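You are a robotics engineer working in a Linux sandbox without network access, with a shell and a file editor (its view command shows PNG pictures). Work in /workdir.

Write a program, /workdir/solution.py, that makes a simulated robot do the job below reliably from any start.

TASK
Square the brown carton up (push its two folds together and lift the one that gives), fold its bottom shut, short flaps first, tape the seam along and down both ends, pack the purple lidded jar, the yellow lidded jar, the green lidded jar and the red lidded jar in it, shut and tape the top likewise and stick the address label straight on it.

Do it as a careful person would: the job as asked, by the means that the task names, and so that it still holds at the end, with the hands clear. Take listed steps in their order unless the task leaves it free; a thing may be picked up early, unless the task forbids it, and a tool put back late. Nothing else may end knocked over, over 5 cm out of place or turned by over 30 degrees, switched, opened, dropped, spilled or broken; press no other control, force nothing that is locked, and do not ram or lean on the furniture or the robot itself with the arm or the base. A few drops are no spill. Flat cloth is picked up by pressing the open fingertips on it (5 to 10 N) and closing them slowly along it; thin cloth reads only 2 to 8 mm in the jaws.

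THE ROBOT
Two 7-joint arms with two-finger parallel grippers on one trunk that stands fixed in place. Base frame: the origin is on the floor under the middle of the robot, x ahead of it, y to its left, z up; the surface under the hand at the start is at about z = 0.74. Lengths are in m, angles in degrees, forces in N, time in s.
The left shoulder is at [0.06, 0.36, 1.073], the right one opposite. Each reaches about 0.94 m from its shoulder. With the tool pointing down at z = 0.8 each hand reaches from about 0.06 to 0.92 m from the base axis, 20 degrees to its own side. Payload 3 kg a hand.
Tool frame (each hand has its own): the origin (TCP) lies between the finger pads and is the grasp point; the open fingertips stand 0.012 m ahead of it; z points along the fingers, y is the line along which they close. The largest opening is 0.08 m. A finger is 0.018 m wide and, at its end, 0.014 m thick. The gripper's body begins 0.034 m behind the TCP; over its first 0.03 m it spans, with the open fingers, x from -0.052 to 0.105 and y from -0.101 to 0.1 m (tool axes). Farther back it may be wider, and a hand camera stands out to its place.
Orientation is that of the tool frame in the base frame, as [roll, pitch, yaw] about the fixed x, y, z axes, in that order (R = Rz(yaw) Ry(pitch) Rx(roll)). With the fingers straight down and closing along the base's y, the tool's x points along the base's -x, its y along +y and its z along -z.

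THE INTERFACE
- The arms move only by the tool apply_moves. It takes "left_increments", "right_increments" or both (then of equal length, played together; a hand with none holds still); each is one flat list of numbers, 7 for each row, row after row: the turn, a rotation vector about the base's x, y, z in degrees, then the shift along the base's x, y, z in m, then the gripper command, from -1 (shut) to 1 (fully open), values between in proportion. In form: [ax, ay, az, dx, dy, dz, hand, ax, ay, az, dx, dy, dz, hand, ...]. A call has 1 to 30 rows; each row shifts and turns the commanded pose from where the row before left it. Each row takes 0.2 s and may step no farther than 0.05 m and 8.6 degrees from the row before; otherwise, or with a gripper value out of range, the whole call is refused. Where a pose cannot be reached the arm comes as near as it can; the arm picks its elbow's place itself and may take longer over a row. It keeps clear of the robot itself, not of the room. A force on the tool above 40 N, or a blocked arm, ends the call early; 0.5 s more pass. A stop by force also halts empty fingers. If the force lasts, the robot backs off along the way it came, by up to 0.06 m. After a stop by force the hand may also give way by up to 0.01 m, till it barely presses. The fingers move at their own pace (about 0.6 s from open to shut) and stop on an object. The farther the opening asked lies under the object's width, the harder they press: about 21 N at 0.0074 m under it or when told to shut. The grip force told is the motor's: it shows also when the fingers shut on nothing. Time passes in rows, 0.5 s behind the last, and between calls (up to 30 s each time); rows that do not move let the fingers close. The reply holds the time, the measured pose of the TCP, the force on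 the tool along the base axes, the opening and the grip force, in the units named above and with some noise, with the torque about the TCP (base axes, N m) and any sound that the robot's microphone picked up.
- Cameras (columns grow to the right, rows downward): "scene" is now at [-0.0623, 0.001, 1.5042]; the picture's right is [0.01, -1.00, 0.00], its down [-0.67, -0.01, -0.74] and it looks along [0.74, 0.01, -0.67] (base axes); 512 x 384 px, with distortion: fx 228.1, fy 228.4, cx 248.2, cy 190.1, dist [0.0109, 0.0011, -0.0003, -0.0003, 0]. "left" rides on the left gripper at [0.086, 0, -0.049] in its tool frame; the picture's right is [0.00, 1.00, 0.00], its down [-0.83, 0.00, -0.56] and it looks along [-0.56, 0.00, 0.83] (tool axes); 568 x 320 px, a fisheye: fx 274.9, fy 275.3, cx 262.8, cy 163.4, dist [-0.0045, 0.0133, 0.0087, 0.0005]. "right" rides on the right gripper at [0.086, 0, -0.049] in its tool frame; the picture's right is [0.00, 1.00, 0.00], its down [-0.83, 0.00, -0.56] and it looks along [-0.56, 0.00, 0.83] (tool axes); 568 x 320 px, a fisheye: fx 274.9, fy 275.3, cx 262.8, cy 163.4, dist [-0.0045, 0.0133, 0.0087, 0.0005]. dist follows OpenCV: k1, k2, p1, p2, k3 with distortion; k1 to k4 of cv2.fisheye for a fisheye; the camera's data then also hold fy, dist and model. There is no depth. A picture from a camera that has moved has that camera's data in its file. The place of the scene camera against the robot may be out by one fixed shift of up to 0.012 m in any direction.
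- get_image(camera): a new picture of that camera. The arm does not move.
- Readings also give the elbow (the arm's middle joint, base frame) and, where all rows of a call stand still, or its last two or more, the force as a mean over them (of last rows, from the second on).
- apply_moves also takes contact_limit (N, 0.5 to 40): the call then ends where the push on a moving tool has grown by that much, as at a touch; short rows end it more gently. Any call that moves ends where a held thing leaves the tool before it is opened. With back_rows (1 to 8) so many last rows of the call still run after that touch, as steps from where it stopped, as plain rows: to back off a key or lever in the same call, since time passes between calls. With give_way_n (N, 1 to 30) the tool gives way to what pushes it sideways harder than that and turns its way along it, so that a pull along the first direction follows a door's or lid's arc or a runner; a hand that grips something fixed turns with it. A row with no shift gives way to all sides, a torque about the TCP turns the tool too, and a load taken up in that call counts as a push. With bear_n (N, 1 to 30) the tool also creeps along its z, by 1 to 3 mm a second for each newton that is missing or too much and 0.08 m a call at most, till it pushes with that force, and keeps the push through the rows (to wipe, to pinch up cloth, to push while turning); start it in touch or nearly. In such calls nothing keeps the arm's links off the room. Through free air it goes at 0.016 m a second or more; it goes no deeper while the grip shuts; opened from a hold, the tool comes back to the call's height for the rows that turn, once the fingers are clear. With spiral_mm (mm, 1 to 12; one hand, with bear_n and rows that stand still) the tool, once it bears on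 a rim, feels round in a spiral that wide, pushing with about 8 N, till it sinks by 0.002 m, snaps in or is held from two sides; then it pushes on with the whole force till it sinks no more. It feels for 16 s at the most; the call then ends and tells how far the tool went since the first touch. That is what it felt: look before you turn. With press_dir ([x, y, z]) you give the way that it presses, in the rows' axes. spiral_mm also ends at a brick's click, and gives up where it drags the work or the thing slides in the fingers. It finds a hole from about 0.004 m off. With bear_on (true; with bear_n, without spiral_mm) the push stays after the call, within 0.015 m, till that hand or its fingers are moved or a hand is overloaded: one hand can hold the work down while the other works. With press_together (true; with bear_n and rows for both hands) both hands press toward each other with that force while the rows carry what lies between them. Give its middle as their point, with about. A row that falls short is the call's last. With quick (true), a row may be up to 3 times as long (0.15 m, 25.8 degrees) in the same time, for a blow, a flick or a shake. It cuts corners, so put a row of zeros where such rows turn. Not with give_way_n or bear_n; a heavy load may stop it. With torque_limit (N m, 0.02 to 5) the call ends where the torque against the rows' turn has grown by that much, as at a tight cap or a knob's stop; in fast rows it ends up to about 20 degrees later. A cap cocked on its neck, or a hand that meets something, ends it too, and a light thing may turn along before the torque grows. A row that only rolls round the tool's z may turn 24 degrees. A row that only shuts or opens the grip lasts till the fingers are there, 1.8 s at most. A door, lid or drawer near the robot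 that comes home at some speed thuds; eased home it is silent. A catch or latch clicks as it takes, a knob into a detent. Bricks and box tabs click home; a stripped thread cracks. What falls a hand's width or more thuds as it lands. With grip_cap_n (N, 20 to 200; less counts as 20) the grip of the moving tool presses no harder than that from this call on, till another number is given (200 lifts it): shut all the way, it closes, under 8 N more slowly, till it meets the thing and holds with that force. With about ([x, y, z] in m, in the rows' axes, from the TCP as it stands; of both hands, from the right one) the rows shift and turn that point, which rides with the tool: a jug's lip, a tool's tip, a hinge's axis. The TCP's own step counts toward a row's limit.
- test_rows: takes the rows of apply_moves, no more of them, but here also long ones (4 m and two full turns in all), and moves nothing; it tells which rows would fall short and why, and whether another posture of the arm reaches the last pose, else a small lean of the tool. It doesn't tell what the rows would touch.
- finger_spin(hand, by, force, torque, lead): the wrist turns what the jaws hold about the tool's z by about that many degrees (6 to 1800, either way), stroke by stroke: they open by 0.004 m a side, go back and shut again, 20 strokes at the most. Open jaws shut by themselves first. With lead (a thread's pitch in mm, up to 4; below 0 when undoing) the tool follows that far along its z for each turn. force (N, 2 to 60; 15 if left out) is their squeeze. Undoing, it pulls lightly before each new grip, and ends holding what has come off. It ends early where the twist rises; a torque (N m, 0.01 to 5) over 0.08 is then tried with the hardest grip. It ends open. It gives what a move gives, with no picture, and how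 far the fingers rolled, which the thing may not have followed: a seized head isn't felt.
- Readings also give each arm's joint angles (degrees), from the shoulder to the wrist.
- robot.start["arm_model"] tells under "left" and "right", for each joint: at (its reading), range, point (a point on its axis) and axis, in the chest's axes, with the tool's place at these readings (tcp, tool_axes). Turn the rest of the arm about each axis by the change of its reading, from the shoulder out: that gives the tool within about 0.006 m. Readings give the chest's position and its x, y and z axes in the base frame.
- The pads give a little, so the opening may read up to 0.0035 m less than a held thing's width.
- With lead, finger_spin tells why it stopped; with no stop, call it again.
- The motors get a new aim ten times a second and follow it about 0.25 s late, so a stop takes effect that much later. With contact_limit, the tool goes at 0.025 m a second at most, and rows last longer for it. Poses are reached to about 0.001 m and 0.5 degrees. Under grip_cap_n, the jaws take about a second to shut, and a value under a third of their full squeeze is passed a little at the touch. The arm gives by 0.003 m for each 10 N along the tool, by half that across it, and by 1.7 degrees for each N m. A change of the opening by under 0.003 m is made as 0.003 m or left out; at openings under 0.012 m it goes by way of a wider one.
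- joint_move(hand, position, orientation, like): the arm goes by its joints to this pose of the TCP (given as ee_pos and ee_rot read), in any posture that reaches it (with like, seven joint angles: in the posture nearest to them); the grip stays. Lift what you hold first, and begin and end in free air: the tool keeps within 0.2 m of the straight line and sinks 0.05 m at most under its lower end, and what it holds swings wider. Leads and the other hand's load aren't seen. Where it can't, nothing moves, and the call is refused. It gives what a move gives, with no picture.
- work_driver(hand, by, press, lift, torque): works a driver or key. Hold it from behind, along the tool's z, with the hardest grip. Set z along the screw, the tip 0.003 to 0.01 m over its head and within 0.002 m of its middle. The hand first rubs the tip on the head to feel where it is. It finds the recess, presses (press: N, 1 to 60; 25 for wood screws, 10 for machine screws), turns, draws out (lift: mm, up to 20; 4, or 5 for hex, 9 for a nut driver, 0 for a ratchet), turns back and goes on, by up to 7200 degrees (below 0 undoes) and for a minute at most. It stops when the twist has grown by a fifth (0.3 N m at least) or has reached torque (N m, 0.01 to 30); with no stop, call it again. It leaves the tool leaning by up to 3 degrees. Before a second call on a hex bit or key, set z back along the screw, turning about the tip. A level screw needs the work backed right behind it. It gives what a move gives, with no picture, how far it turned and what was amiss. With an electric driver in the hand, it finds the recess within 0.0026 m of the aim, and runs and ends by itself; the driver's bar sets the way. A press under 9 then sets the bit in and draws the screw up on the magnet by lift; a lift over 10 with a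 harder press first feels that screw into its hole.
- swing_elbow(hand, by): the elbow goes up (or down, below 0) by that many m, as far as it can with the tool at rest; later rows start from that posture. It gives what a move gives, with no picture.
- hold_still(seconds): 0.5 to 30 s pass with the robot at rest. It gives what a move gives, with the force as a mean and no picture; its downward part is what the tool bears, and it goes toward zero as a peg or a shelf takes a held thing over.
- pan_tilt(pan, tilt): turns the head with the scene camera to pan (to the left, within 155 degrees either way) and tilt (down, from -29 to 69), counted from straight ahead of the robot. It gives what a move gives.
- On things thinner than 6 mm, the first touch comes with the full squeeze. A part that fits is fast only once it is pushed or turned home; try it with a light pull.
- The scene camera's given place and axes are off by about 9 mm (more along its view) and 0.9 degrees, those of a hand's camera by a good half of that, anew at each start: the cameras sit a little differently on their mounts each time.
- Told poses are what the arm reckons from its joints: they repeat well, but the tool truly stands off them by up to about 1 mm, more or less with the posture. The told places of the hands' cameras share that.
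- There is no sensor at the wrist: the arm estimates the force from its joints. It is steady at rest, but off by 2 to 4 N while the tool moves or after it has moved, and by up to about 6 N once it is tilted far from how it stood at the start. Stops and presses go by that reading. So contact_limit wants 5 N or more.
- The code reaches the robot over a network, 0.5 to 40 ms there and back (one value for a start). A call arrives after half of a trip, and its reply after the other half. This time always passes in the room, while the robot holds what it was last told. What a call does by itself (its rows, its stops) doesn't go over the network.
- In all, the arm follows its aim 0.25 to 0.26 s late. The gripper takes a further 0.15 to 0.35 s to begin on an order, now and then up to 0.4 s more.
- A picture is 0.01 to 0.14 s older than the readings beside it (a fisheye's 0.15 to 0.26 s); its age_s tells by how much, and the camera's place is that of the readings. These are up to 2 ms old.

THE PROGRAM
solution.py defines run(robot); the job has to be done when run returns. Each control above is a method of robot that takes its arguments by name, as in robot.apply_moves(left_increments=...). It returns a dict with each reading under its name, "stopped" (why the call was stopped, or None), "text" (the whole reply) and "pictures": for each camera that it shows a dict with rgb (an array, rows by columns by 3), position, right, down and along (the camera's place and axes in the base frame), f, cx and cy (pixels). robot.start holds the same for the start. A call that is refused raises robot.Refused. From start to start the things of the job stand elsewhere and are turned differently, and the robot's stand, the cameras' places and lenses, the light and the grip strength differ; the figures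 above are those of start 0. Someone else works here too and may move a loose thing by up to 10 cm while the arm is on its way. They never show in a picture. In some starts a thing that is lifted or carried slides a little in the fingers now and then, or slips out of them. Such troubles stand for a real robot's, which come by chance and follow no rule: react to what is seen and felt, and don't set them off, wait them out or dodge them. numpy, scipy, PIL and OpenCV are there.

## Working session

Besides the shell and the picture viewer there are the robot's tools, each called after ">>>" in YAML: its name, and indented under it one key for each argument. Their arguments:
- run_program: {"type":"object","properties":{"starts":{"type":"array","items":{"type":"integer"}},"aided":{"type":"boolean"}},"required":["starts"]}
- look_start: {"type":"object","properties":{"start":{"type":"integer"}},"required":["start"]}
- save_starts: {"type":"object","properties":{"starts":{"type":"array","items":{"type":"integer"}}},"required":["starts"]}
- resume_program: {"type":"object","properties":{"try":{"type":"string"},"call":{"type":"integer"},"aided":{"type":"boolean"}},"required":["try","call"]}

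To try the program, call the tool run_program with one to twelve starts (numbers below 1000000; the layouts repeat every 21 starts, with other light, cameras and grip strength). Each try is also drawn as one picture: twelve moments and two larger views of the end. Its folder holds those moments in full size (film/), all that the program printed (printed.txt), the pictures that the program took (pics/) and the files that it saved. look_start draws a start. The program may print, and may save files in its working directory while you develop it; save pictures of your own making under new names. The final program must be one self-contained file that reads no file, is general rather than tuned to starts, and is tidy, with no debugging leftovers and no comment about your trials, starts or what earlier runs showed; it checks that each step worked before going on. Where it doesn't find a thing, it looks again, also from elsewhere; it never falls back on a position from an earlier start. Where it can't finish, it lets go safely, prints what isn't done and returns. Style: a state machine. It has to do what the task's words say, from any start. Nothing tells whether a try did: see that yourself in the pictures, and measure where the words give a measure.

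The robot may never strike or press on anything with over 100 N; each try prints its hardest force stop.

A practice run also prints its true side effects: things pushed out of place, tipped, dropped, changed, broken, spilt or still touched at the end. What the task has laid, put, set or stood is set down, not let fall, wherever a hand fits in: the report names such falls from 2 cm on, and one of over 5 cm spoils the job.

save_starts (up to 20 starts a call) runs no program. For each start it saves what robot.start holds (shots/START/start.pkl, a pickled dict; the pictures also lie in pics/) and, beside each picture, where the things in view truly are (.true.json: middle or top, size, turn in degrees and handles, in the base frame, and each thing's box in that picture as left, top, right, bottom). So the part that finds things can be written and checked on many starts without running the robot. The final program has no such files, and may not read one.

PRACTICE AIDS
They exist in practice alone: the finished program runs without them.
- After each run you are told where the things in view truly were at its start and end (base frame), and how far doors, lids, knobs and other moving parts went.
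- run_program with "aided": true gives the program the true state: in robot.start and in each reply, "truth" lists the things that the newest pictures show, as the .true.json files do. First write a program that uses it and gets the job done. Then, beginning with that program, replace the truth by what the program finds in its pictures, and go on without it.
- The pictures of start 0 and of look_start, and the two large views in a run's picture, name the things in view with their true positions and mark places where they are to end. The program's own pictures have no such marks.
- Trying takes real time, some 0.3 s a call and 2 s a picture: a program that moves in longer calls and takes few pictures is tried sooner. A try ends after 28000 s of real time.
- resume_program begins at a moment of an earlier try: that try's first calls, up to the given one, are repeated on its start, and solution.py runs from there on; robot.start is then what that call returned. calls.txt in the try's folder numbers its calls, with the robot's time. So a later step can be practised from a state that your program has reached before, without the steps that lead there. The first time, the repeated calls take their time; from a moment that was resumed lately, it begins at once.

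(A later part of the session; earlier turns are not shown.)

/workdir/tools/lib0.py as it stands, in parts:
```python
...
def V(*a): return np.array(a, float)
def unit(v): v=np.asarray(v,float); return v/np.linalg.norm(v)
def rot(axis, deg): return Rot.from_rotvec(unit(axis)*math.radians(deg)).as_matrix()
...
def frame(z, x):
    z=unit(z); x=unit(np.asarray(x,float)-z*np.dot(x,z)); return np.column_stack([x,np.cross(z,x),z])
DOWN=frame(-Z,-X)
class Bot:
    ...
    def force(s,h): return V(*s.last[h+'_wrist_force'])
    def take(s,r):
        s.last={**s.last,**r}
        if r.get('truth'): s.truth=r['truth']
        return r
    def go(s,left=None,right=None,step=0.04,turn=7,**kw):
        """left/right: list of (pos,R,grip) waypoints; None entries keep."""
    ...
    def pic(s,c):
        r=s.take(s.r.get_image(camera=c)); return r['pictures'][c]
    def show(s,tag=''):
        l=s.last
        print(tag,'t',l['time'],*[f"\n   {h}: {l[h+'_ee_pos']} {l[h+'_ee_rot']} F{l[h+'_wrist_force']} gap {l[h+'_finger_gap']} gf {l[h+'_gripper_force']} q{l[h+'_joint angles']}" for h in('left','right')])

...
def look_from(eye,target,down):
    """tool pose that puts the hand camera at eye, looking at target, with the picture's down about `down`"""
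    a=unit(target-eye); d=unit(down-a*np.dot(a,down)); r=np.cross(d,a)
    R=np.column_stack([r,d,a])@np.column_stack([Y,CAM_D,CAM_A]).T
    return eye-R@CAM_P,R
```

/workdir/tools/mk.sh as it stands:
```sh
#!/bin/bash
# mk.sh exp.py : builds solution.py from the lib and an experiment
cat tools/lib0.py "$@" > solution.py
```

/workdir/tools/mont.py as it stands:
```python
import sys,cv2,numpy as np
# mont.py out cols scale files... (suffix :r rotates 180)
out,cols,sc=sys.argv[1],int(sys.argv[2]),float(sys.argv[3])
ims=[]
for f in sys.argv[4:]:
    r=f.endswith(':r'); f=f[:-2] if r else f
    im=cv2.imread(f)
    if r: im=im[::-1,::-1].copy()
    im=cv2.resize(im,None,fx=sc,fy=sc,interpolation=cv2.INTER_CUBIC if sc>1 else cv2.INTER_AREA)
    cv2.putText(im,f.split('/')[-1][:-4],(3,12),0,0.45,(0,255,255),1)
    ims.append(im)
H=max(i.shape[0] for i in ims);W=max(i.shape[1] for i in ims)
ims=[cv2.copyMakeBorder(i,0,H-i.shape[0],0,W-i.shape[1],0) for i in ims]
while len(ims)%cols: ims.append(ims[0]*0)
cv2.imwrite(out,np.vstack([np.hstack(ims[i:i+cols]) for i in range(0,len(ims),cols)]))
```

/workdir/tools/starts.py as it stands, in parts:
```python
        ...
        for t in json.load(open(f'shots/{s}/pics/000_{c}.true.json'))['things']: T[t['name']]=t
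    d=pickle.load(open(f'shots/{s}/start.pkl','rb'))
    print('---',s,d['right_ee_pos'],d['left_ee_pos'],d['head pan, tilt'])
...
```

View /workdir/tmp/a.png

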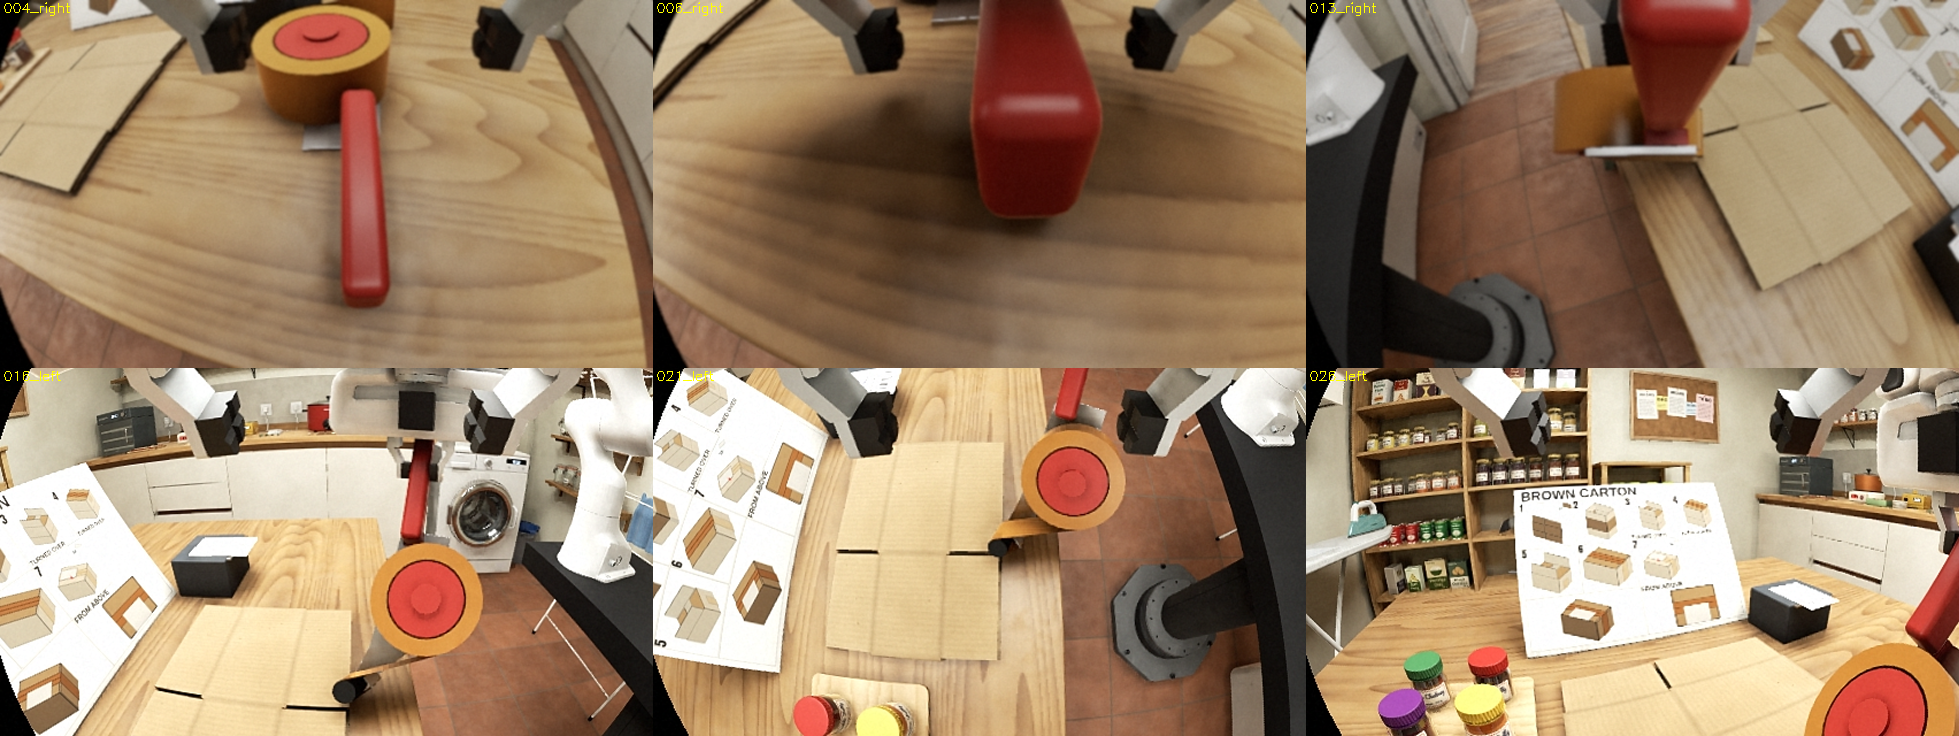

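```bash
cd /workdir; cat >> tools/lib0.py <<'E'

def T(b,name):
    for t in b.truth:
        if t['name']==name: return t
class Cam:
    def __init__(s,d):
        s.p=V(*d['position']); s.R=np.column_stack([d['right'],d['down'],d['along']])
        u,_,vt=np.linalg.svd(s.R); s.R=u@vt
        s.K=np.array([[d['f'],0,d['cx']],[0,d.get('fy',d['f']),d['cy']],[0,0,1]]); s.D=V(*d['dist']); s.fish=d['model']=='fisheye'
        s.rgb=d.get('rgb')
    def px(s,P):
        P=np.asarray(P,float); q=(P.reshape(-1,3)-s.p)@s.R
        if s.fish:
            r=np.hypot(q[:,0],q[:,1]); t=np.arctan2(r,q[:,2]); t2=t*t
            k=t*(1+t2*(s.D[0]+t2*(s.D[1]+t2*(s.D[2]+t2*s.D[3]))))/np.maximum(r,1e-9)
            x,y=q[:,0]*k,q[:,1]*k
        else:
            z=np.maximum(q[:,2],1e-3); a,b=q[:,0]/z,q[:,1]/z; r2=a*a+b*b; k=1+r2*(s.D[0]+r2*s.D[1])
            x=a*k+2*s.D[2]*a*b+s.D[3]*(r2+2*a*a); y=b*k+s.D[2]*(r2+2*b*b)+2*s.D[3]*a*b
        return np.stack([s.K[0,0]*x+s.K[0,2],s.K[1,1]*y+s.K[1,2]],-1).reshape(P.shape[:-1]+(2,))
    def ray(s,uv):
        uv=np.asarray(uv,float); a=uv.reshape(-1,1,2)
        n=(cv2.fisheye.undistortPoints(a,s.K,s.D) if s.fish else cv2.undistortPoints(a,s.K,s.D)).reshape(-1,2)
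        d=np.c_[n,np.ones(len(n))]@s.R.T
        return (d/np.linalg.norm(d,axis=1,keepdims=True)).reshape(uv.shape[:-1]+(3,))
    def on(s,uv,z):
        d=s.ray(uv); return s.p+d*((z-s.p[2])/d[...,2:3])
    def flat(s,o,ex,ey,w,h,res=0.001):
        """picture of the plane through o (its middle); ex to the right, ey downward"""
        u=(np.arange(round(w/res))+0.5)*res-w/2; v=(np.arange(round(h/res))+0.5)*res-h/2
        m=s.px(o+u[None,:,None]*ex+v[:,None,None]*ey).astype(np.float32)
        return cv2.remap(s.rgb,m[...,0],m[...,1],cv2.INTER_CUBIC)
def load(path):
    d=json.load(open(path[:-4]+'.json')); d['rgb']=cv2.imread(path)[...,::-1].copy(); return Cam(d)
E
cat > exp/e2.py <<'E'
def run(robot):
    b=Bot(robot)
    b.go(right=(V(0.6,-0.42,1.0),DOWN),left=(V(0.5,0.3,1.05),DOWN))
    tip=V(0.885,-0.44,0.77)
    for eye,tg,dn in ((V(0.87,-0.44,0.93),tip,Y),(V(0.87,-0.55,0.86),tip,Z),(V(0.86,-0.56,0.80),tip,Z),(V(0.76,-0.44,0.98),V(0.76,-0.44,0.74),Y)):
        p,R=look_from(eye,tg,dn); print(p)
        b.go(right=(p+V(0,0,0.08),R)); b.go(right=[(p,R),(p,R)]); b.pic('right'); b.show()
        b.go(right=(p+V(0,0,0.08),R))
    b.go(right=(V(0.6,-0.15,0.95),DOWN))
    t=V(0.6,-0.15,0.98)
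    for eye,dn in ((V(0,0.22,0.0),Z),(V(-0.14,0.16,-0.05),Z)):
        p,Rl=look_from(t+eye,t,dn)
        b.go(left=(p+V(-0.05,0.1,0.05),Rl)); b.go(left=[(p,Rl),(p,Rl)]); b.pic('left'); b.show()
    b.go(right=[(None,None,-1)]*5); b.pic('left'); b.pic('right')
E
tools/mk.sh exp/e2.py
```

```text
(no output)
```

>>> run_program:
  starts: [20]

```text
start 20: the program ran to its end; ended at 39 s after 27 calls; force stops 0; side effects: none; picture: runs/006_start20/film.png
truly, at the start (base frame, m): brown carton middle [0.75, 0.02, 0.742], turned -90.0 degrees; purple lidded jar middle [0.762, 0.29, 0.782], turned -98.0 degrees; brown carton inside top [0.705, 0.02, 0.813], turned -90.0 degrees; yellow lidded jar middle [0.762, 0.2, 0.782], turned -80.0 degrees; green lidded jar middle [0.848, 0.29, 0.782], turned -85.0 degrees; red lidded jar middle [0.848, 0.2, 0.782], turned -102.0 degrees; address label middle [0.859, -0.31, 0.815], turned -90.0 degrees; brown carton back bottom flap middle [0.664, -0.12, 0.751], turned to 0.0 degrees (shut 90.0, open 0.0); brown carton right bottom flap middle [0.668, -0.145, 0.744], turned to -0.0 degrees (shut 90.0, open 0.0); brown carton front bottom flap middle [0.664, 0.02, 0.742], turned to 0.0 degrees (shut 90.0, open 0.0); brown carton left bottom flap middle [0.668, 0.045, 0.748], turned to 0.0 degrees (shut 90.0, open 0.0); brown carton back wall middle [0.75, -0.12, 0.751], turned to 178.0 degrees (shut 90.0, open 0.0); brown carton left wall middle [0.75, 0.045, 0.748], turned to 2.0 degrees (shut 90.0, open 0.0); brown carton back top flap middle [0.836, -0.12, 0.751], turned to 0.0 degrees (shut 90.0, open 0.0); brown carton front top flap middle [0.836, 0.02, 0.742], turned to 0.0 degrees (shut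 90.0, open 0.0); brown carton left top flap middle [0.832, 0.045, 0.748], turned to 0.0 degrees (shut 90.0, open 0.0)
truly, at the end (base frame, m): brown carton middle [0.75, 0.02, 0.742], turned -90.0 degrees; purple lidded jar middle [0.762, 0.29, 0.782], turned -98.0 degrees; brown carton inside top [0.705, 0.02, 0.813], turned -90.0 degrees; yellow lidded jar middle [0.762, 0.2, 0.782], turned -80.0 degrees; green lidded jar middle [0.848, 0.29, 0.782], turned -85.0 degrees; red lidded jar middle [0.848, 0.2, 0.782], turned -102.0 degrees; address label middle [0.859, -0.31, 0.815], turned -90.0 degrees; brown carton back bottom flap middle [0.664, -0.12, 0.751], turned to 0.0 degrees (shut 90.0, open 0.0); brown carton right bottom flap middle [0.668, -0.145, 0.744], turned to -0.0 degrees (shut 90.0, open 0.0); brown carton back wall middle [0.75, -0.12, 0.751], turned to 178.0 degrees (shut 90.0, open 0.0); brown carton front bottom flap middle [0.664, 0.02, 0.742], turned to 0.0 degrees (shut 90.0, open 0.0); brown carton left bottom flap middle [0.668, 0.045, 0.748], turned to 0.0 degrees (shut 90.0, open 0.0); brown carton back top flap middle [0.836, -0.12, 0.751], turned to 0.0 degrees (shut 90.0, open 0.0); brown carton left wall middle [0.75, 0.045, 0.748], turned to 2.0 degrees (shut 90.0, open 0.0); brown carton front top flap middle [0.836, 0.02, 0.742], turned to 0.0 degrees (shut 90.0, open 0.0); red tape gun middle [0.745, -0.425, 0.769], turned 10.0 degrees
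truly, parts that move: brown carton back bottom flap turns from 90 (shut) to 0 (open) degrees: 0 at the start, 0 to 0 on the way, 0 at the end; brown carton right bottom flap turns from 90 (shut) to 0 (open) degrees: -0 at the start, -0 to -0 on the way, -0 at the end; brown carton front bottom flap turns from 90 (shut) to 0 (open) degrees: 0 at the start, 0 to 0 on the way, 0 at the end; brown carton left bottom flap turns from 90 (shut) to 0 (open) degrees: 0 at the start, 0 to 0 on the way, 0 at the end; brown carton back wall turns from 90 (shut) to 0 (open) degrees: 178 at the start, 178 to 178 on the way, 178 at the end; brown carton left wall turns from 90 (shut) to 0 (open) degrees: 2 at the start, 2 to 2 on the way, 2 at the end; brown carton back top flap turns from 90 (shut) to 0 (open) degrees: 0 at the start, 0 to 0 on the way, 0 at the end; brown carton front top flap turns from 90 (shut) to 0 (open) degrees: 0 at the start, 0 to 0 on the way, 0 at the end
.4, 1.9, 2.2] gap 0.08 gf 0.0 q[7.3, 80.2, -9.1, 26.3, -26.7, 73.9, -74.9]
[ 0.8830349  -0.45441075  0.83786886]
off right 0.0417 ['right hand out of reach, approached as far as the arm can: row 3 (row 3: the arm is stretched; short by 0.004 m and 3.0 degrees)']
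off right 0.0761 ['right hand out of reach, approached as far as the arm can: row 2 (row 2: the arm is stretched; short by 0.016 m and 6.0 degrees)']
 t 13.5 
   left: [0.4998, 0.3012, 1.0504] [-180.0, 0.0, -179.9] F[-0.1, 0.4, 0.7] gap 0.08 gf 0.0 q[-29.2, -20.1, 35.1, 139.4, 13.5, 58.0, -2.9] 
   right: [0.8769, -0.4208, 0.9059] [-176.0, -12.4, -94.7] F[-1.2, 1.9, 1.0] gap 0.08 gf 0.1 q[3.3, 73.0, -16.8, 27.8, 3.5, 76.5, -87.7]
off right 0.0341 ['right hand out of reach, approached as far as the arm can: row 1 (row 1: the arm is stretched; short by 0.005 m and 3.0 degrees)']
[ 0.87971957 -0.46534604  0.82118412]
off right 0.0297 ['right hand out of reach, approached as far as the arm can: row 3 (row 3: the arm is stretched; short by 0.004 m and 3.0 degrees)']
off right 0.0739 ['right hand out of reach, approached as far as the arm can: row 2 (row 2: the arm is stretched; short by 0.015 m and 6.0 degrees)']
 t 16.5 
   left: [0.5, 0.3009, 1.0502] [-180.0, 0.0, -179.9] F[0.4, 0.3, 1.2] gap 0.08 gf 0.0 q[-29.2, -20.2, 35.1, 139.5, 13.5, 58.0, -2.9] 
   right: [0.8739, -0.4411, 0.8908] [-176.9, 12.4, -97.2] F[-0.3, 0.6, -1.4] gap 0.08 gf 0.1 q[-9.0, 75.1, 1.8, 25.0, 11.0, 77.4, -93.2]
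off right 0.026 ['right hand out of reach, approached as far as the arm can: row 1 (row 1: the arm is stretched; short by 0.004 m and 3.0 degrees)']
[ 0.76       -0.3964381   0.89112165]
 t 22.2 
   left: [0.4998, 0.3011, 1.0503] [-180.0, 0.0, -179.9] F[1.1, 0.8, 1.2] gap 0.08 gf 0.0 q[-29.1, -20.1, 35.1, 139.4, 13.5, 58.0, -2.9] 
   right: [0.76, -0.3969, 0.8929] [-179.8, -34.1, -90.2] F[-2.2, 2.1, 1.4] gap 0.08 gf 0.0 q[11.9, 41.2, -9.8, 87.7, -32.7, 58.8, -66.5]
 t 31.7 
   left: [0.5987, -0.0176, 1.0242] [-179.8, 55.8, 90.0] F[-0.7, 0.0, -0.5] gap 0.08 gf 0.1 q[7.1, 16.7, 21.2, 114.4, 70.1, 45.7, -114.5] 
   right: [0.6008, -0.1511, 0.952] [-179.9, -0.2, 180.0] F[0.0, 0.5, 1.1] gap 0.08 gf 0.1 q[26.0, 13.8, -5.1, 119.2, 1.6, 47.3, 20.0]
 t 36.8 
   left: [0.51, -0.048, 0.9937] [-179.8, 69.3, 131.3] F[-0.8, -1.8, -0.1] gap 0.08 gf 0.0 q[66.6, 8.2, -24.7, 130.3, 163.9, 28.2, -164.8] 
   right: [0.6006, -0.151, 0.9519] [-179.9, -0.2, -179.9] F[-0.1, 1.4, 1.9] gap 0.08 gf 0.1 q[26.0, 13.8, -5.1, 119.2, 1.6, 47.3, 20.0]
```

```bash
cd /workdir; P=$(ls -d runs/* | tail -1)/pics; python3 tools/mont.py tmp/a.png 3 1.15 $(ls $P/*.png | tail -n +4 | sed 's/$/:r/')
```

```text
(no output)
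```

View /workdir/tmp/a.png

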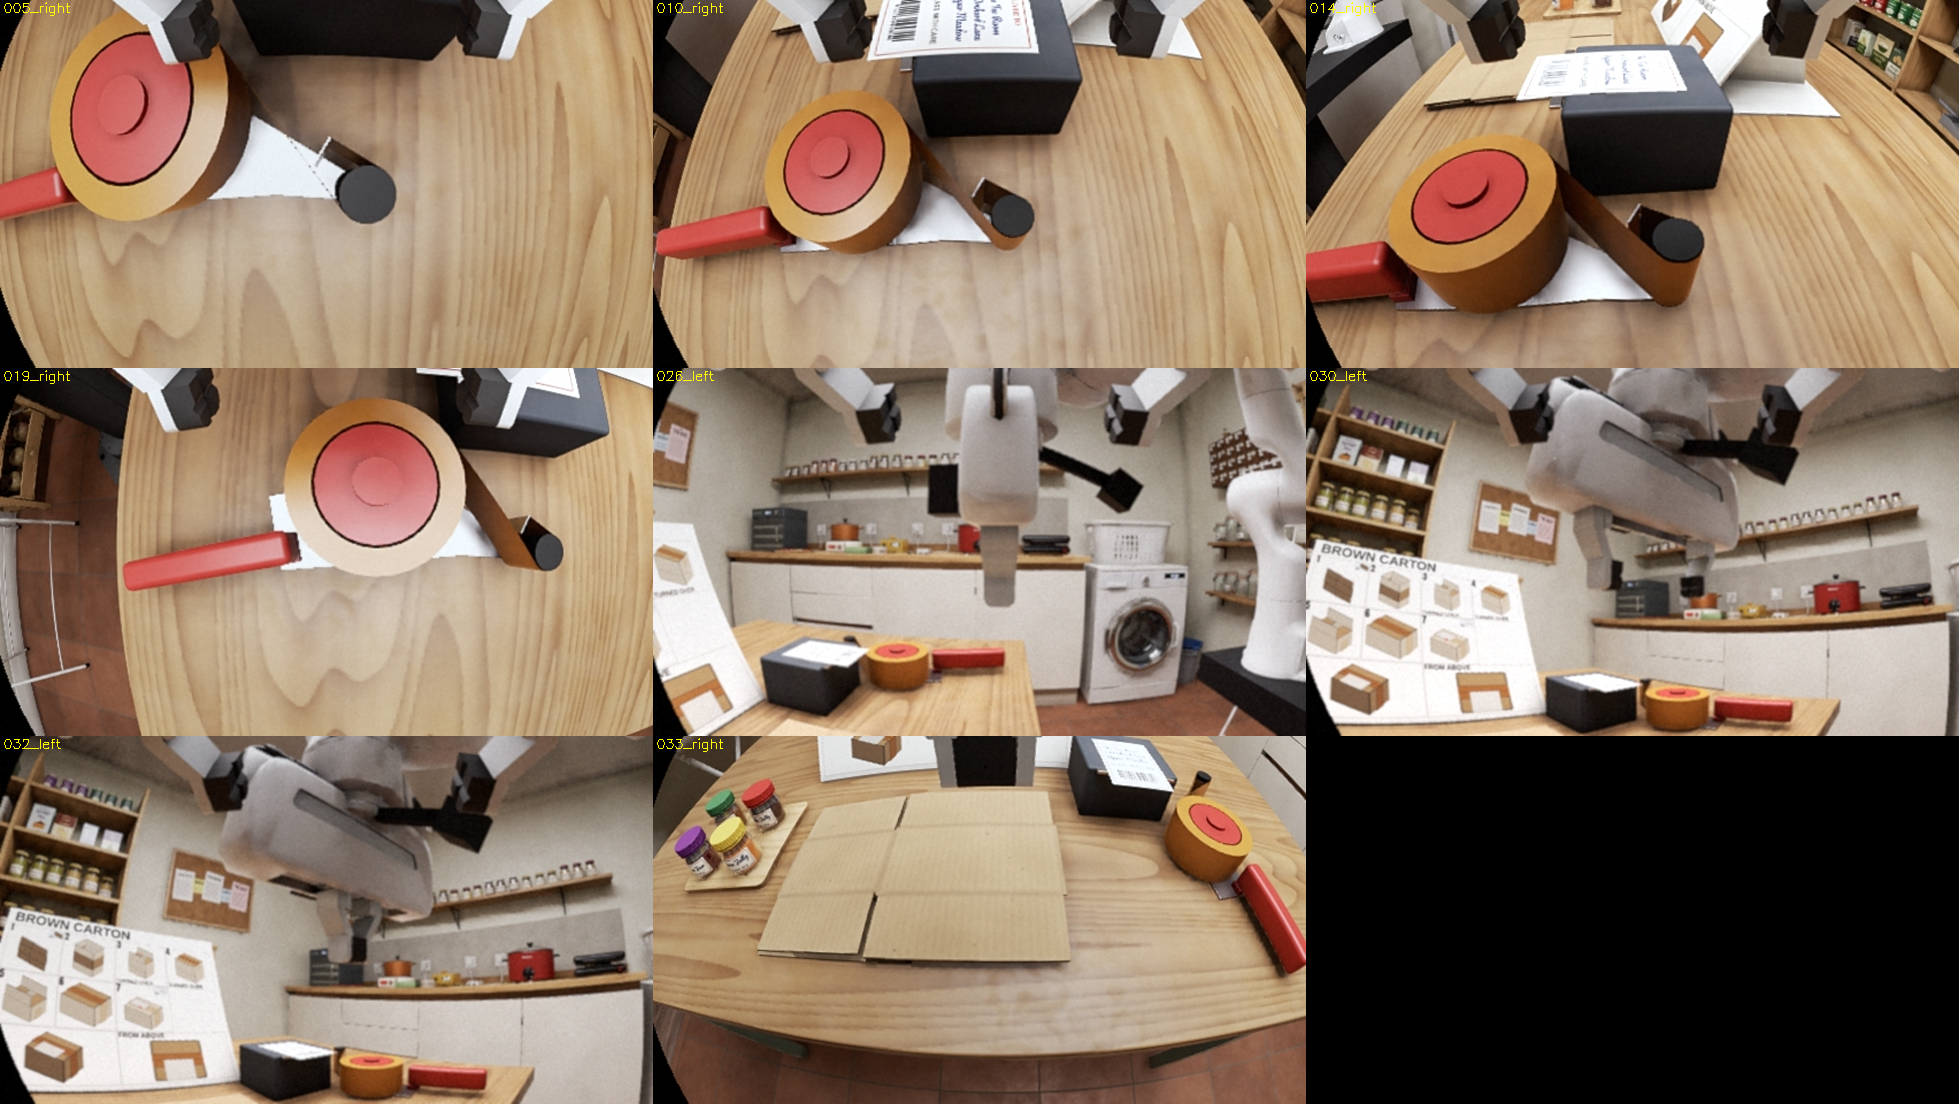

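```bash
cd /workdir; cat > tmp/r.py <<'E'
import sys; sys.path.insert(0,'tools')
from lib0 import *
P='runs/006_start20/pics/'
R=rot(Z,10); ims=[]
for f,z,o,w,h,res in (('019',0.795,(0,0),0.34,0.16,0.00025),('005',0.795,(0.085,-0.01),0.17,0.09,0.000125)):
    c=load(P+f+'_right.png')
    im=c.flat(V(0.745,-0.425,z)+R@V(*o,0),R@X,-R@Y,w,h,res)[...,::-1].copy()
    for x in np.arange(-0.2,0.2,0.01):
        u=int((x-o[0]+w/2)/res); cv2.line(im,(u,0),(u,12),(255,0,0),1); 
        if round(x*100)%2==0: cv2.putText(im,str(round(x*1000)),(u-12,26),0,0.4,(255,0,0),1)
        v=int((-x+o[1]+h/2)/res); cv2.line(im,(0,v),(12,v),(255,0,0),1); cv2.putText(im,str(round(x*1000)),(14,v+4),0,0.4,(255,0,0),1)
    ims.append(im)
cv2.imwrite('tmp/a.png',np.vstack(ims))
E
python3 tmp/r.py
```

```text
(no output)
```

View /workdir/tmp/a.png

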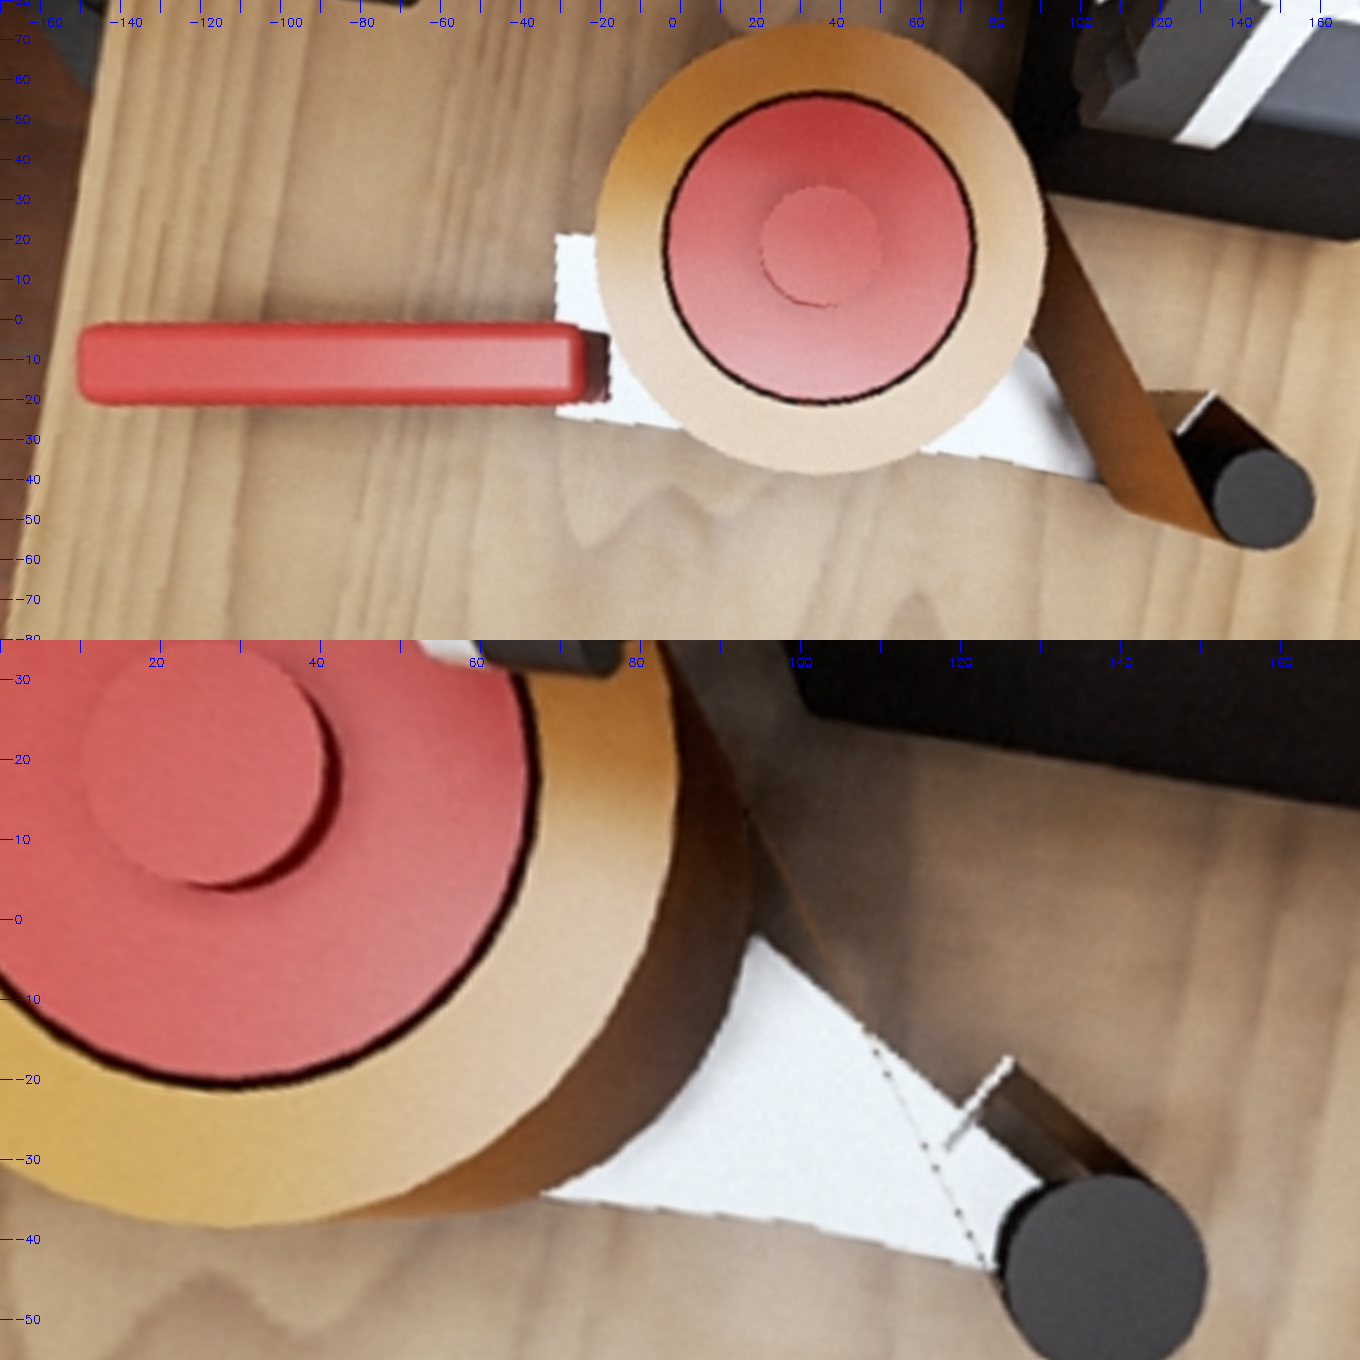

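```bash
cd /workdir
cat > tmp/r.py <<'E'
import sys,pickle; sys.path.insert(0,'tools')
from lib0 import *
ims=[]
for s in (19,0,3,10,11,16):
    c=Cam(pickle.load(open(f'shots/{s}/start.pkl','rb'))['pictures']['scene'])
    res=0.0025; im=c.flat(V(0.85,0,0.74),-Y,-X,1.6,0.9,res)[...,::-1].copy()
    for x in np.arange(0.4,1.3,0.1):
        v=int((1.3-x)/res); cv2.line(im,(0,v),(640,v),(255,0,0),1); cv2.putText(im,f'{x:.1f}',(2,v-2),0,0.4,(0,255,255),1)
    for y in np.arange(-0.8,0.8,0.2):
        u=int((0.8-y)/res); cv2.line(im,(u,0),(u,360),(255,0,0),1); cv2.putText(im,f'{y:.1f}',(u+2,12),0,0.4,(0,255,255),1)
    ims.append(im)
cv2.imwrite('tmp/a.png',np.vstack([np.hstack(ims[i:i+2]) for i in (0,2,4)]))
E
python3 tmp/r.py
```

```text
(no output)
```

View /workdir/tmp/a.png

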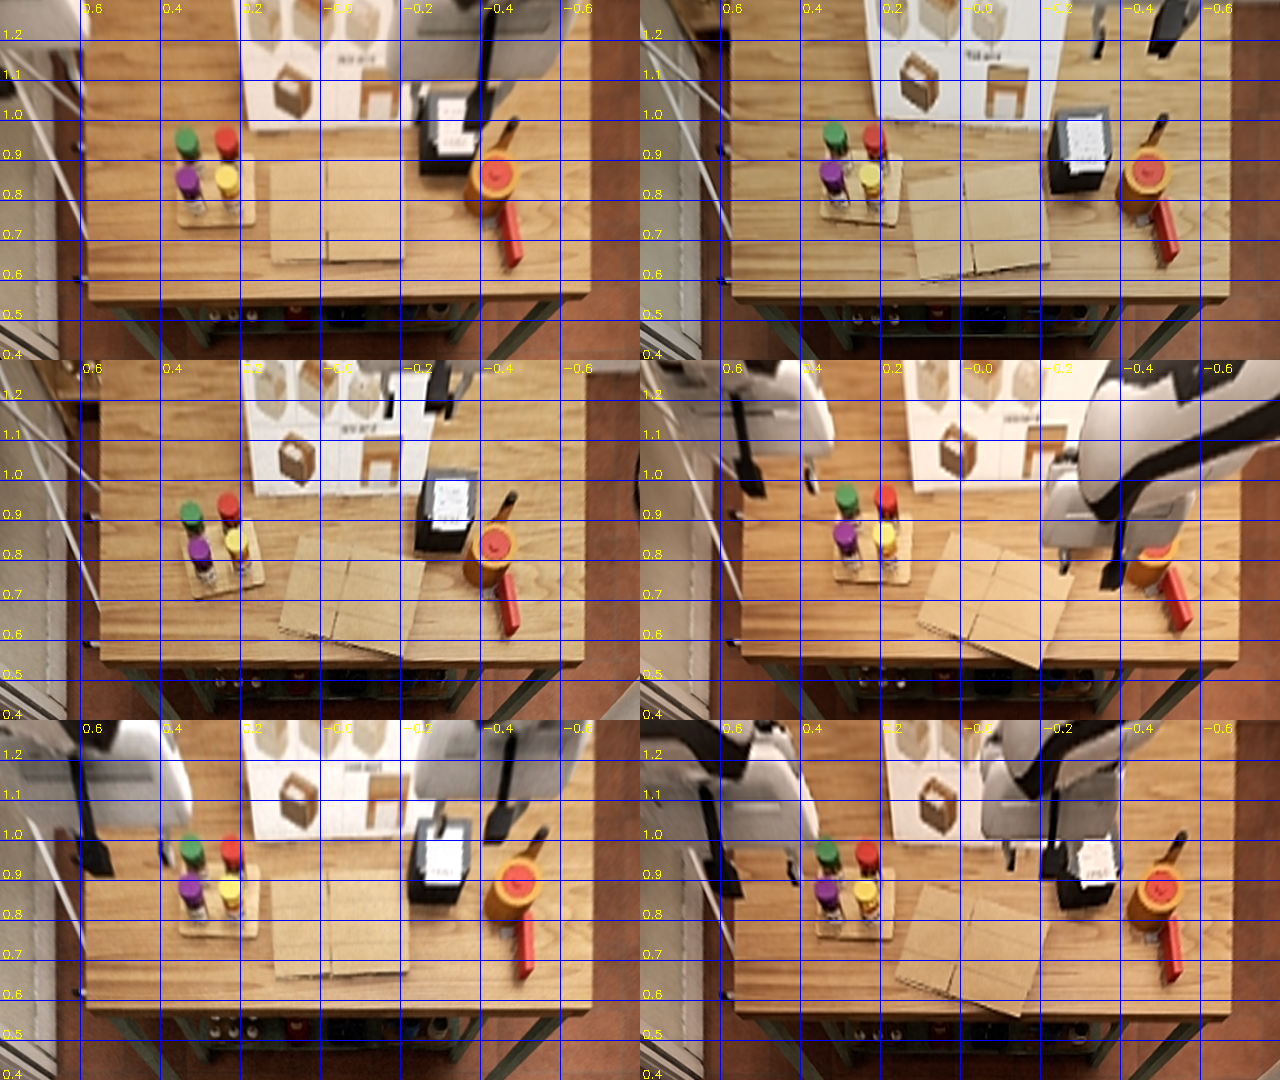

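```bash
cd /workdir; cat >> tools/lib0.py <<'E'

SEEN={}
def tr(b,*cams,tag=''):
    """take pictures and print the carton's true state"""
    D={}
    for c in cams or ('scene',):
        b.pic(c)
        for t in b.truth: D[t['name']]=t
    SEEN.update(D)
    c=D.get('brown carton',{})
    s=f"[{tag}] t={b.last['time']} c={c.get('centre')} yaw={c.get('yaw')} tilt={c.get('tilt')} "
    s+=' '.join(''.join(w[0] for w in n.split()[2:]).replace('bw','BW')+('(back)' if 'back' in n else '')[:0]+'='+str(t['now']) for n,t in sorted(D.items()) if 'now' in t and 'carton' in n)
    for n,t in D.items():
        if 'tape' in n and 'gun' not in n: s+=f'\n     {t}'
    print(s); return D
def ff(b,tag=''):
    print(f"   {tag} "+' | '.join(f"{h[0]} {b.last[h+'_ee_pos']} F{b.last[h+'_wrist_force']} g{b.last[h+'_finger_gap']}" for h in('left','right')))
def tilt(dirn,t,cam):
    """tool leaning t degrees from straight down toward horizontal direction dirn; camera side cam"""
    return frame(-Z*math.cos(math.radians(t))+unit(dirn)*math.sin(math.radians(t)),cam)
E
cat > exp/e3.py <<'E'
def run(robot):
    b=Bot(robot)
    b.go(right=(V(0.75,-0.05,0.85),DOWN),left=(V(0.5,0.35,1.0),DOWN))
    b.go(right=(V(0.75,-0.05,0.77),DOWN),step=0.02); ff(b)
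    for z in (0.766,0.764,0.762,0.760):
        b.go(right=(V(0.75,-0.05,z),DOWN)); ff(b)
    b.go(right=(V(0.62,-0.03,0.76),DOWN),step=0.01); ff(b)
    b.go(right=(V(0.62,-0.03,0.85),DOWN))
    RL=tilt(-Y,15,Y); RR=tilt(Y,0,-Y)
    b.go(right=(V(0.62,-0.25,0.85),RR,0.25),left=(V(0.62,0.2,0.85),RL,0.25))
    D=tr(b,'scene','left','right')
    c=V(*D['brown carton']['centre']); yl=c[1]+0.095; yr=c[1]-0.235; x=c[0]
    b.go(right=(V(x,yr-0.02,0.7545),RR),left=(V(x,yl+0.022,0.7555),RL),step=0.02); ff(b,'down')
    b.go(left=(V(x,yl+0.014,0.7555),RL),step=0.002); ff(b)
    for i in range(10):
        y=yr-0.014+0.002*i
        b.go(right=(V(x,y,0.7545),RR),step=0.002); ff(b)
        if b.force('right')[1]<-10: break
    tr(b,'left','right')
    for th in (3,6,10,20,30,45):
        a=math.radians(th)
        b.go(right=(V(x,y+0.14*(1-math.cos(a)),0.7545+0.14*math.sin(a)),RR),step=0.005); ff(b,th); tr(b,'right')
    tr(b,'scene','left')
    b.go(right=(b.cmd['right'][0]+V(0,-0.06,0.01),RR),step=0.01)
    tr(b,'scene'); b.take(robot.hold_still(seconds=5)); tr(b,'scene')
E
tools/mk.sh exp/e3.py; cat > tools/last.sh <<'E'
#!/bin/bash
# last.sh cols scale [skip] : montage of the last run's pictures
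R=$(ls -d /workdir/runs/* | tail -1); echo $R
python3 /workdir/tools/mont.py /workdir/tmp/a.png $1 $2 $(ls $R/pics/*.png | tail -n +${3:-4} | sed -E 's/(left|right).png$/\1.png:r/')
E
chmod +x tools/last.sh
```

```text
(no output)
```

>>> run_program:
  starts: [19]
  aided: true

```text
start 19: the program ran to its end; ended at 40 s after 44 calls; force stops 0; side effects: jam carton left is still touched; picture: runs/007_start19/film.png
truly, at the start (base frame, m): brown carton middle [0.75, 0.02, 0.742], turned -90.0 degrees; purple lidded jar middle [0.762, 0.29, 0.782], turned -98.0 degrees; brown carton inside top [0.705, 0.02, 0.813], turned -90.0 degrees; yellow lidded jar middle [0.762, 0.2, 0.782], turned -80.0 degrees; green lidded jar middle [0.848, 0.29, 0.782], turned -85.0 degrees; red lidded jar middle [0.848, 0.2, 0.782], turned -102.0 degrees; address label middle [0.859, -0.31, 0.815], turned -90.0 degrees; brown carton back bottom flap middle [0.664, -0.12, 0.751], turned to 0.0 degrees (shut 90.0, open 0.0); brown carton back wall middle [0.75, -0.12, 0.751], turned to 178.0 degrees (shut 90.0, open 0.0); brown carton front bottom flap middle [0.664, 0.02, 0.742], turned to 0.0 degrees (shut 90.0, open 0.0); brown carton left bottom flap middle [0.668, 0.045, 0.748], turned to 0.0 degrees (shut 90.0, open 0.0); parcel board middle [0.805, 0.245, 0.745], turned -90.0 degrees
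truly, at the end (base frame, m): brown carton middle [0.621, 0.057, 0.742], turned -90.0 degrees; purple lidded jar middle [0.765, 0.295, 0.782], turned -99.0 degrees; brown carton inside top [0.576, 0.057, 0.813], turned -90.0 degrees; yellow lidded jar middle [0.763, 0.205, 0.782], turned -81.0 degrees; green lidded jar middle [0.851, 0.294, 0.782], turned -86.0 degrees; red lidded jar middle [0.849, 0.204, 0.782], turned -103.0 degrees; address label middle [0.859, -0.31, 0.815], turned -90.0 degrees; brown carton left wall middle [0.621, 0.082, 0.748], turned to 2.0 degrees (shut 90.0, open 0.0); brown carton left top flap middle [0.703, 0.081, 0.748], turned to 0.2 degrees (shut 90.0, open 0.0); brown carton left bottom flap middle [0.538, 0.082, 0.748], turned to -0.1 degrees (shut 90.0, open 0.0); brown carton front top flap middle [0.707, 0.056, 0.742], turned to -0.0 degrees (shut 90.0, open 0.0); brown carton front bottom flap middle [0.534, 0.057, 0.742], turned to 0.2 degrees (shut 90.0, open 0.0); brown carton right wall middle [0.62, -0.109, 0.744], turned to 2.0 degrees (shut 90.0, open 0.0); brown carton back wall middle [0.62, -0.083, 0.751], turned to 178.0 degrees (shut 90.0, open 0.0); brown carton right top flap middle [0.702, -0.109, 0.744], turned to -0.0 degrees (shut 90.0, open 0.0); brown carton right bottom flap middle [0.537, -0.108, 0.744], turned to -0.1 degrees (shut 90.0, open 0.0)
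truly, parts that move: brown carton back bottom flap turns from 90 (shut) to 0 (open) degrees: 0 at the start, 0 to 0 on the way, 0 at the end; brown carton back wall turns from 90 (shut) to 0 (open) degrees: 178 at the start, 178 to 178 on the way, 178 at the end; brown carton front bottom flap turns from 90 (shut) to 0 (open) degrees: 0 at the start, 0 to 0.2 on the way, 0.2 at the end; brown carton left bottom flap turns from 90 (shut) to 0 (open) degrees: 0 at the start, -0.1 to 0 on the way, -0.1 at the end; brown carton left wall turns from 90 (shut) to 0 (open) degrees: 2 at the start, 2 to 2 on the way, 2 at the end; brown carton back top flap turns from 90 (shut) to 0 (open) degrees: 0 at the start, 0 to 0.3 on the way, 0.3 at the end; brown carton front top flap turns from 90 (shut) to 0 (open) degrees: 0 at the start, 0 to 0 on the way, -0 at the end; brown carton left top flap turns from 90 (shut) to 0 (open) degrees: 0 at the start, 0 to 0.3 on the way, 0.2 at the end
 | r [0.6215, -0.1993, 0.7549] F[-1.0, -6.7, 0.1] g0.0499
    l [0.6216, 0.1509, 0.757] F[-0.1, 4.0, 3.8] g0.0499 | r [0.6218, -0.1979, 0.7548] F[-0.8, -6.8, -0.5] g0.0499
    l [0.6216, 0.1509, 0.7577] F[-0.8, 4.3, 4.4] g0.0501 | r [0.6206, -0.1957, 0.7549] F[-0.4, -7.0, 0.0] g0.0499
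    l [0.6217, 0.1513, 0.7581] F[-0.4, 4.6, 4.8] g0.0501 | r [0.6207, -0.1939, 0.755] F[-0.6, -8.3, 0.1] g0.0499
[] t=24.8 c=[0.621, 0.05, 0.742] yaw=-90.0 tilt=0 bbf=0.0 btf=0.0 BW=178.0 fbf=0.0 ftf=0.0 lbf=0.0 ltf=0.0 lw=2.0 rbf=-0.0 rtf=-0.0 rw=2.0
   3 l [0.6218, 0.1514, 0.7581] F[-0.2, 4.9, 5.0] g0.0499 | r [0.6207, -0.1931, 0.761] F[0.5, -6.6, -2.0] g0.0499
[] t=25.8 c=[0.621, 0.051, 0.743] yaw=-90.0 tilt=1 bbf=0.0 btf=0.0 BW=178.0 fbf=0.0 ftf=0.0 lbf=0.0 ltf=0.0 lw=2.0 rbf=-0.0 rtf=-0.0 rw=2.0
   6 l [0.6219, 0.1515, 0.7581] F[-0.3, 5.1, 5.2] g0.0499 | r [0.6211, -0.1925, 0.769] F[-0.6, -6.8, -2.5] g0.0499
[] t=26.7 c=[0.621, 0.051, 0.746] yaw=-90.0 tilt=2 bbf=0.0 btf=0.0 BW=178.0 fbf=0.0 ftf=0.0 lbf=0.0 ltf=0.0 lw=2.0 rbf=-0.0 rtf=-0.0 rw=2.0
   10 l [0.6219, 0.1516, 0.7582] F[0.4, 4.9, 4.8] g0.0499 | r [0.6211, -0.1916, 0.7789] F[-0.9, -7.3, -1.6] g0.0499
[] t=27.6 c=[0.621, 0.051, 0.749] yaw=-90.0 tilt=4 bbf=0.0 btf=0.0 BW=178.0 fbf=0.0 ftf=0.0 lbf=0.0 ltf=0.0 lw=2.0 rbf=-0.0 rtf=-0.0 rw=2.0
   20 l [0.6222, 0.152, 0.7589] F[0.2, 6.3, 6.3] g0.0501 | r [0.6216, -0.1862, 0.803] F[-0.2, -10.0, 0.4] g0.0499
[] t=29.2 c=[0.621, 0.054, 0.756] yaw=-90.0 tilt=8 bbf=0.0 btf=0.0 BW=178.0 fbf=0.0 ftf=0.0 lbf=0.0 ltf=0.0 lw=2.0 rbf=-0.0 rtf=-0.0 rw=2.0
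off right 0.006 []
   30 l [0.6223, 0.1533, 0.7596] F[-0.7, 8.6, 6.4] g0.0499 | r [0.6215, -0.1781, 0.8255] F[-0.8, -15.1, 1.3] g0.0499
[] t=30.7 c=[0.621, 0.059, 0.762] yaw=-90.0 tilt=12 btf=0.0 BW=178.0 fbf=0.0 ftf=0.0 lbf=0.0 ltf=0.0 lw=2.0 rbf=-0.0 rtf=-0.0 rw=2.0
off right 0.0144 []
   45 l [0.6235, 0.1565, 0.7614] F[-0.8, 15.2, 10.2] g0.0501 | r [0.623, -0.1641, 0.8559] F[-4.8, -31.0, 7.6] g0.0499
[] t=32.9 c=[0.622, 0.067, 0.771] yaw=-90.0 tilt=18 btf=0.0 BW=178.0 fbf=0.0 ftf=-0.0 lbf=0.0 ltf=0.3 lw=2.0 rbf=-0.0 rtf=-0.0 rw=2.0
[] t=32.9 c=[0.622, 0.067, 0.771] yaw=-90.0 tilt=18 btf=0.0 BW=178.0 fbf=0.0 ftf=-0.0 lbf=0.0 ltf=0.3 lw=2.0 rbf=-0.0 rtf=-0.0 rw=2.0
[] t=34.8 c=[0.621, 0.057, 0.742] yaw=-90.0 tilt=0 btf=0.3 BW=178.0 fbf=0.2 ftf=-0.0 lbf=-0.1 ltf=0.2 lw=2.0 rbf=-0.1 rtf=-0.0 rw=2.0
[] t=40.4 c=[0.621, 0.057, 0.742] yaw=-90.0 tilt=0 btf=0.3 BW=178.0 fbf=0.2 ftf=-0.0 lbf=-0.1 ltf=0.2 lw=2.0 rbf=-0.1 rtf=-0.0 rw=2.0
```

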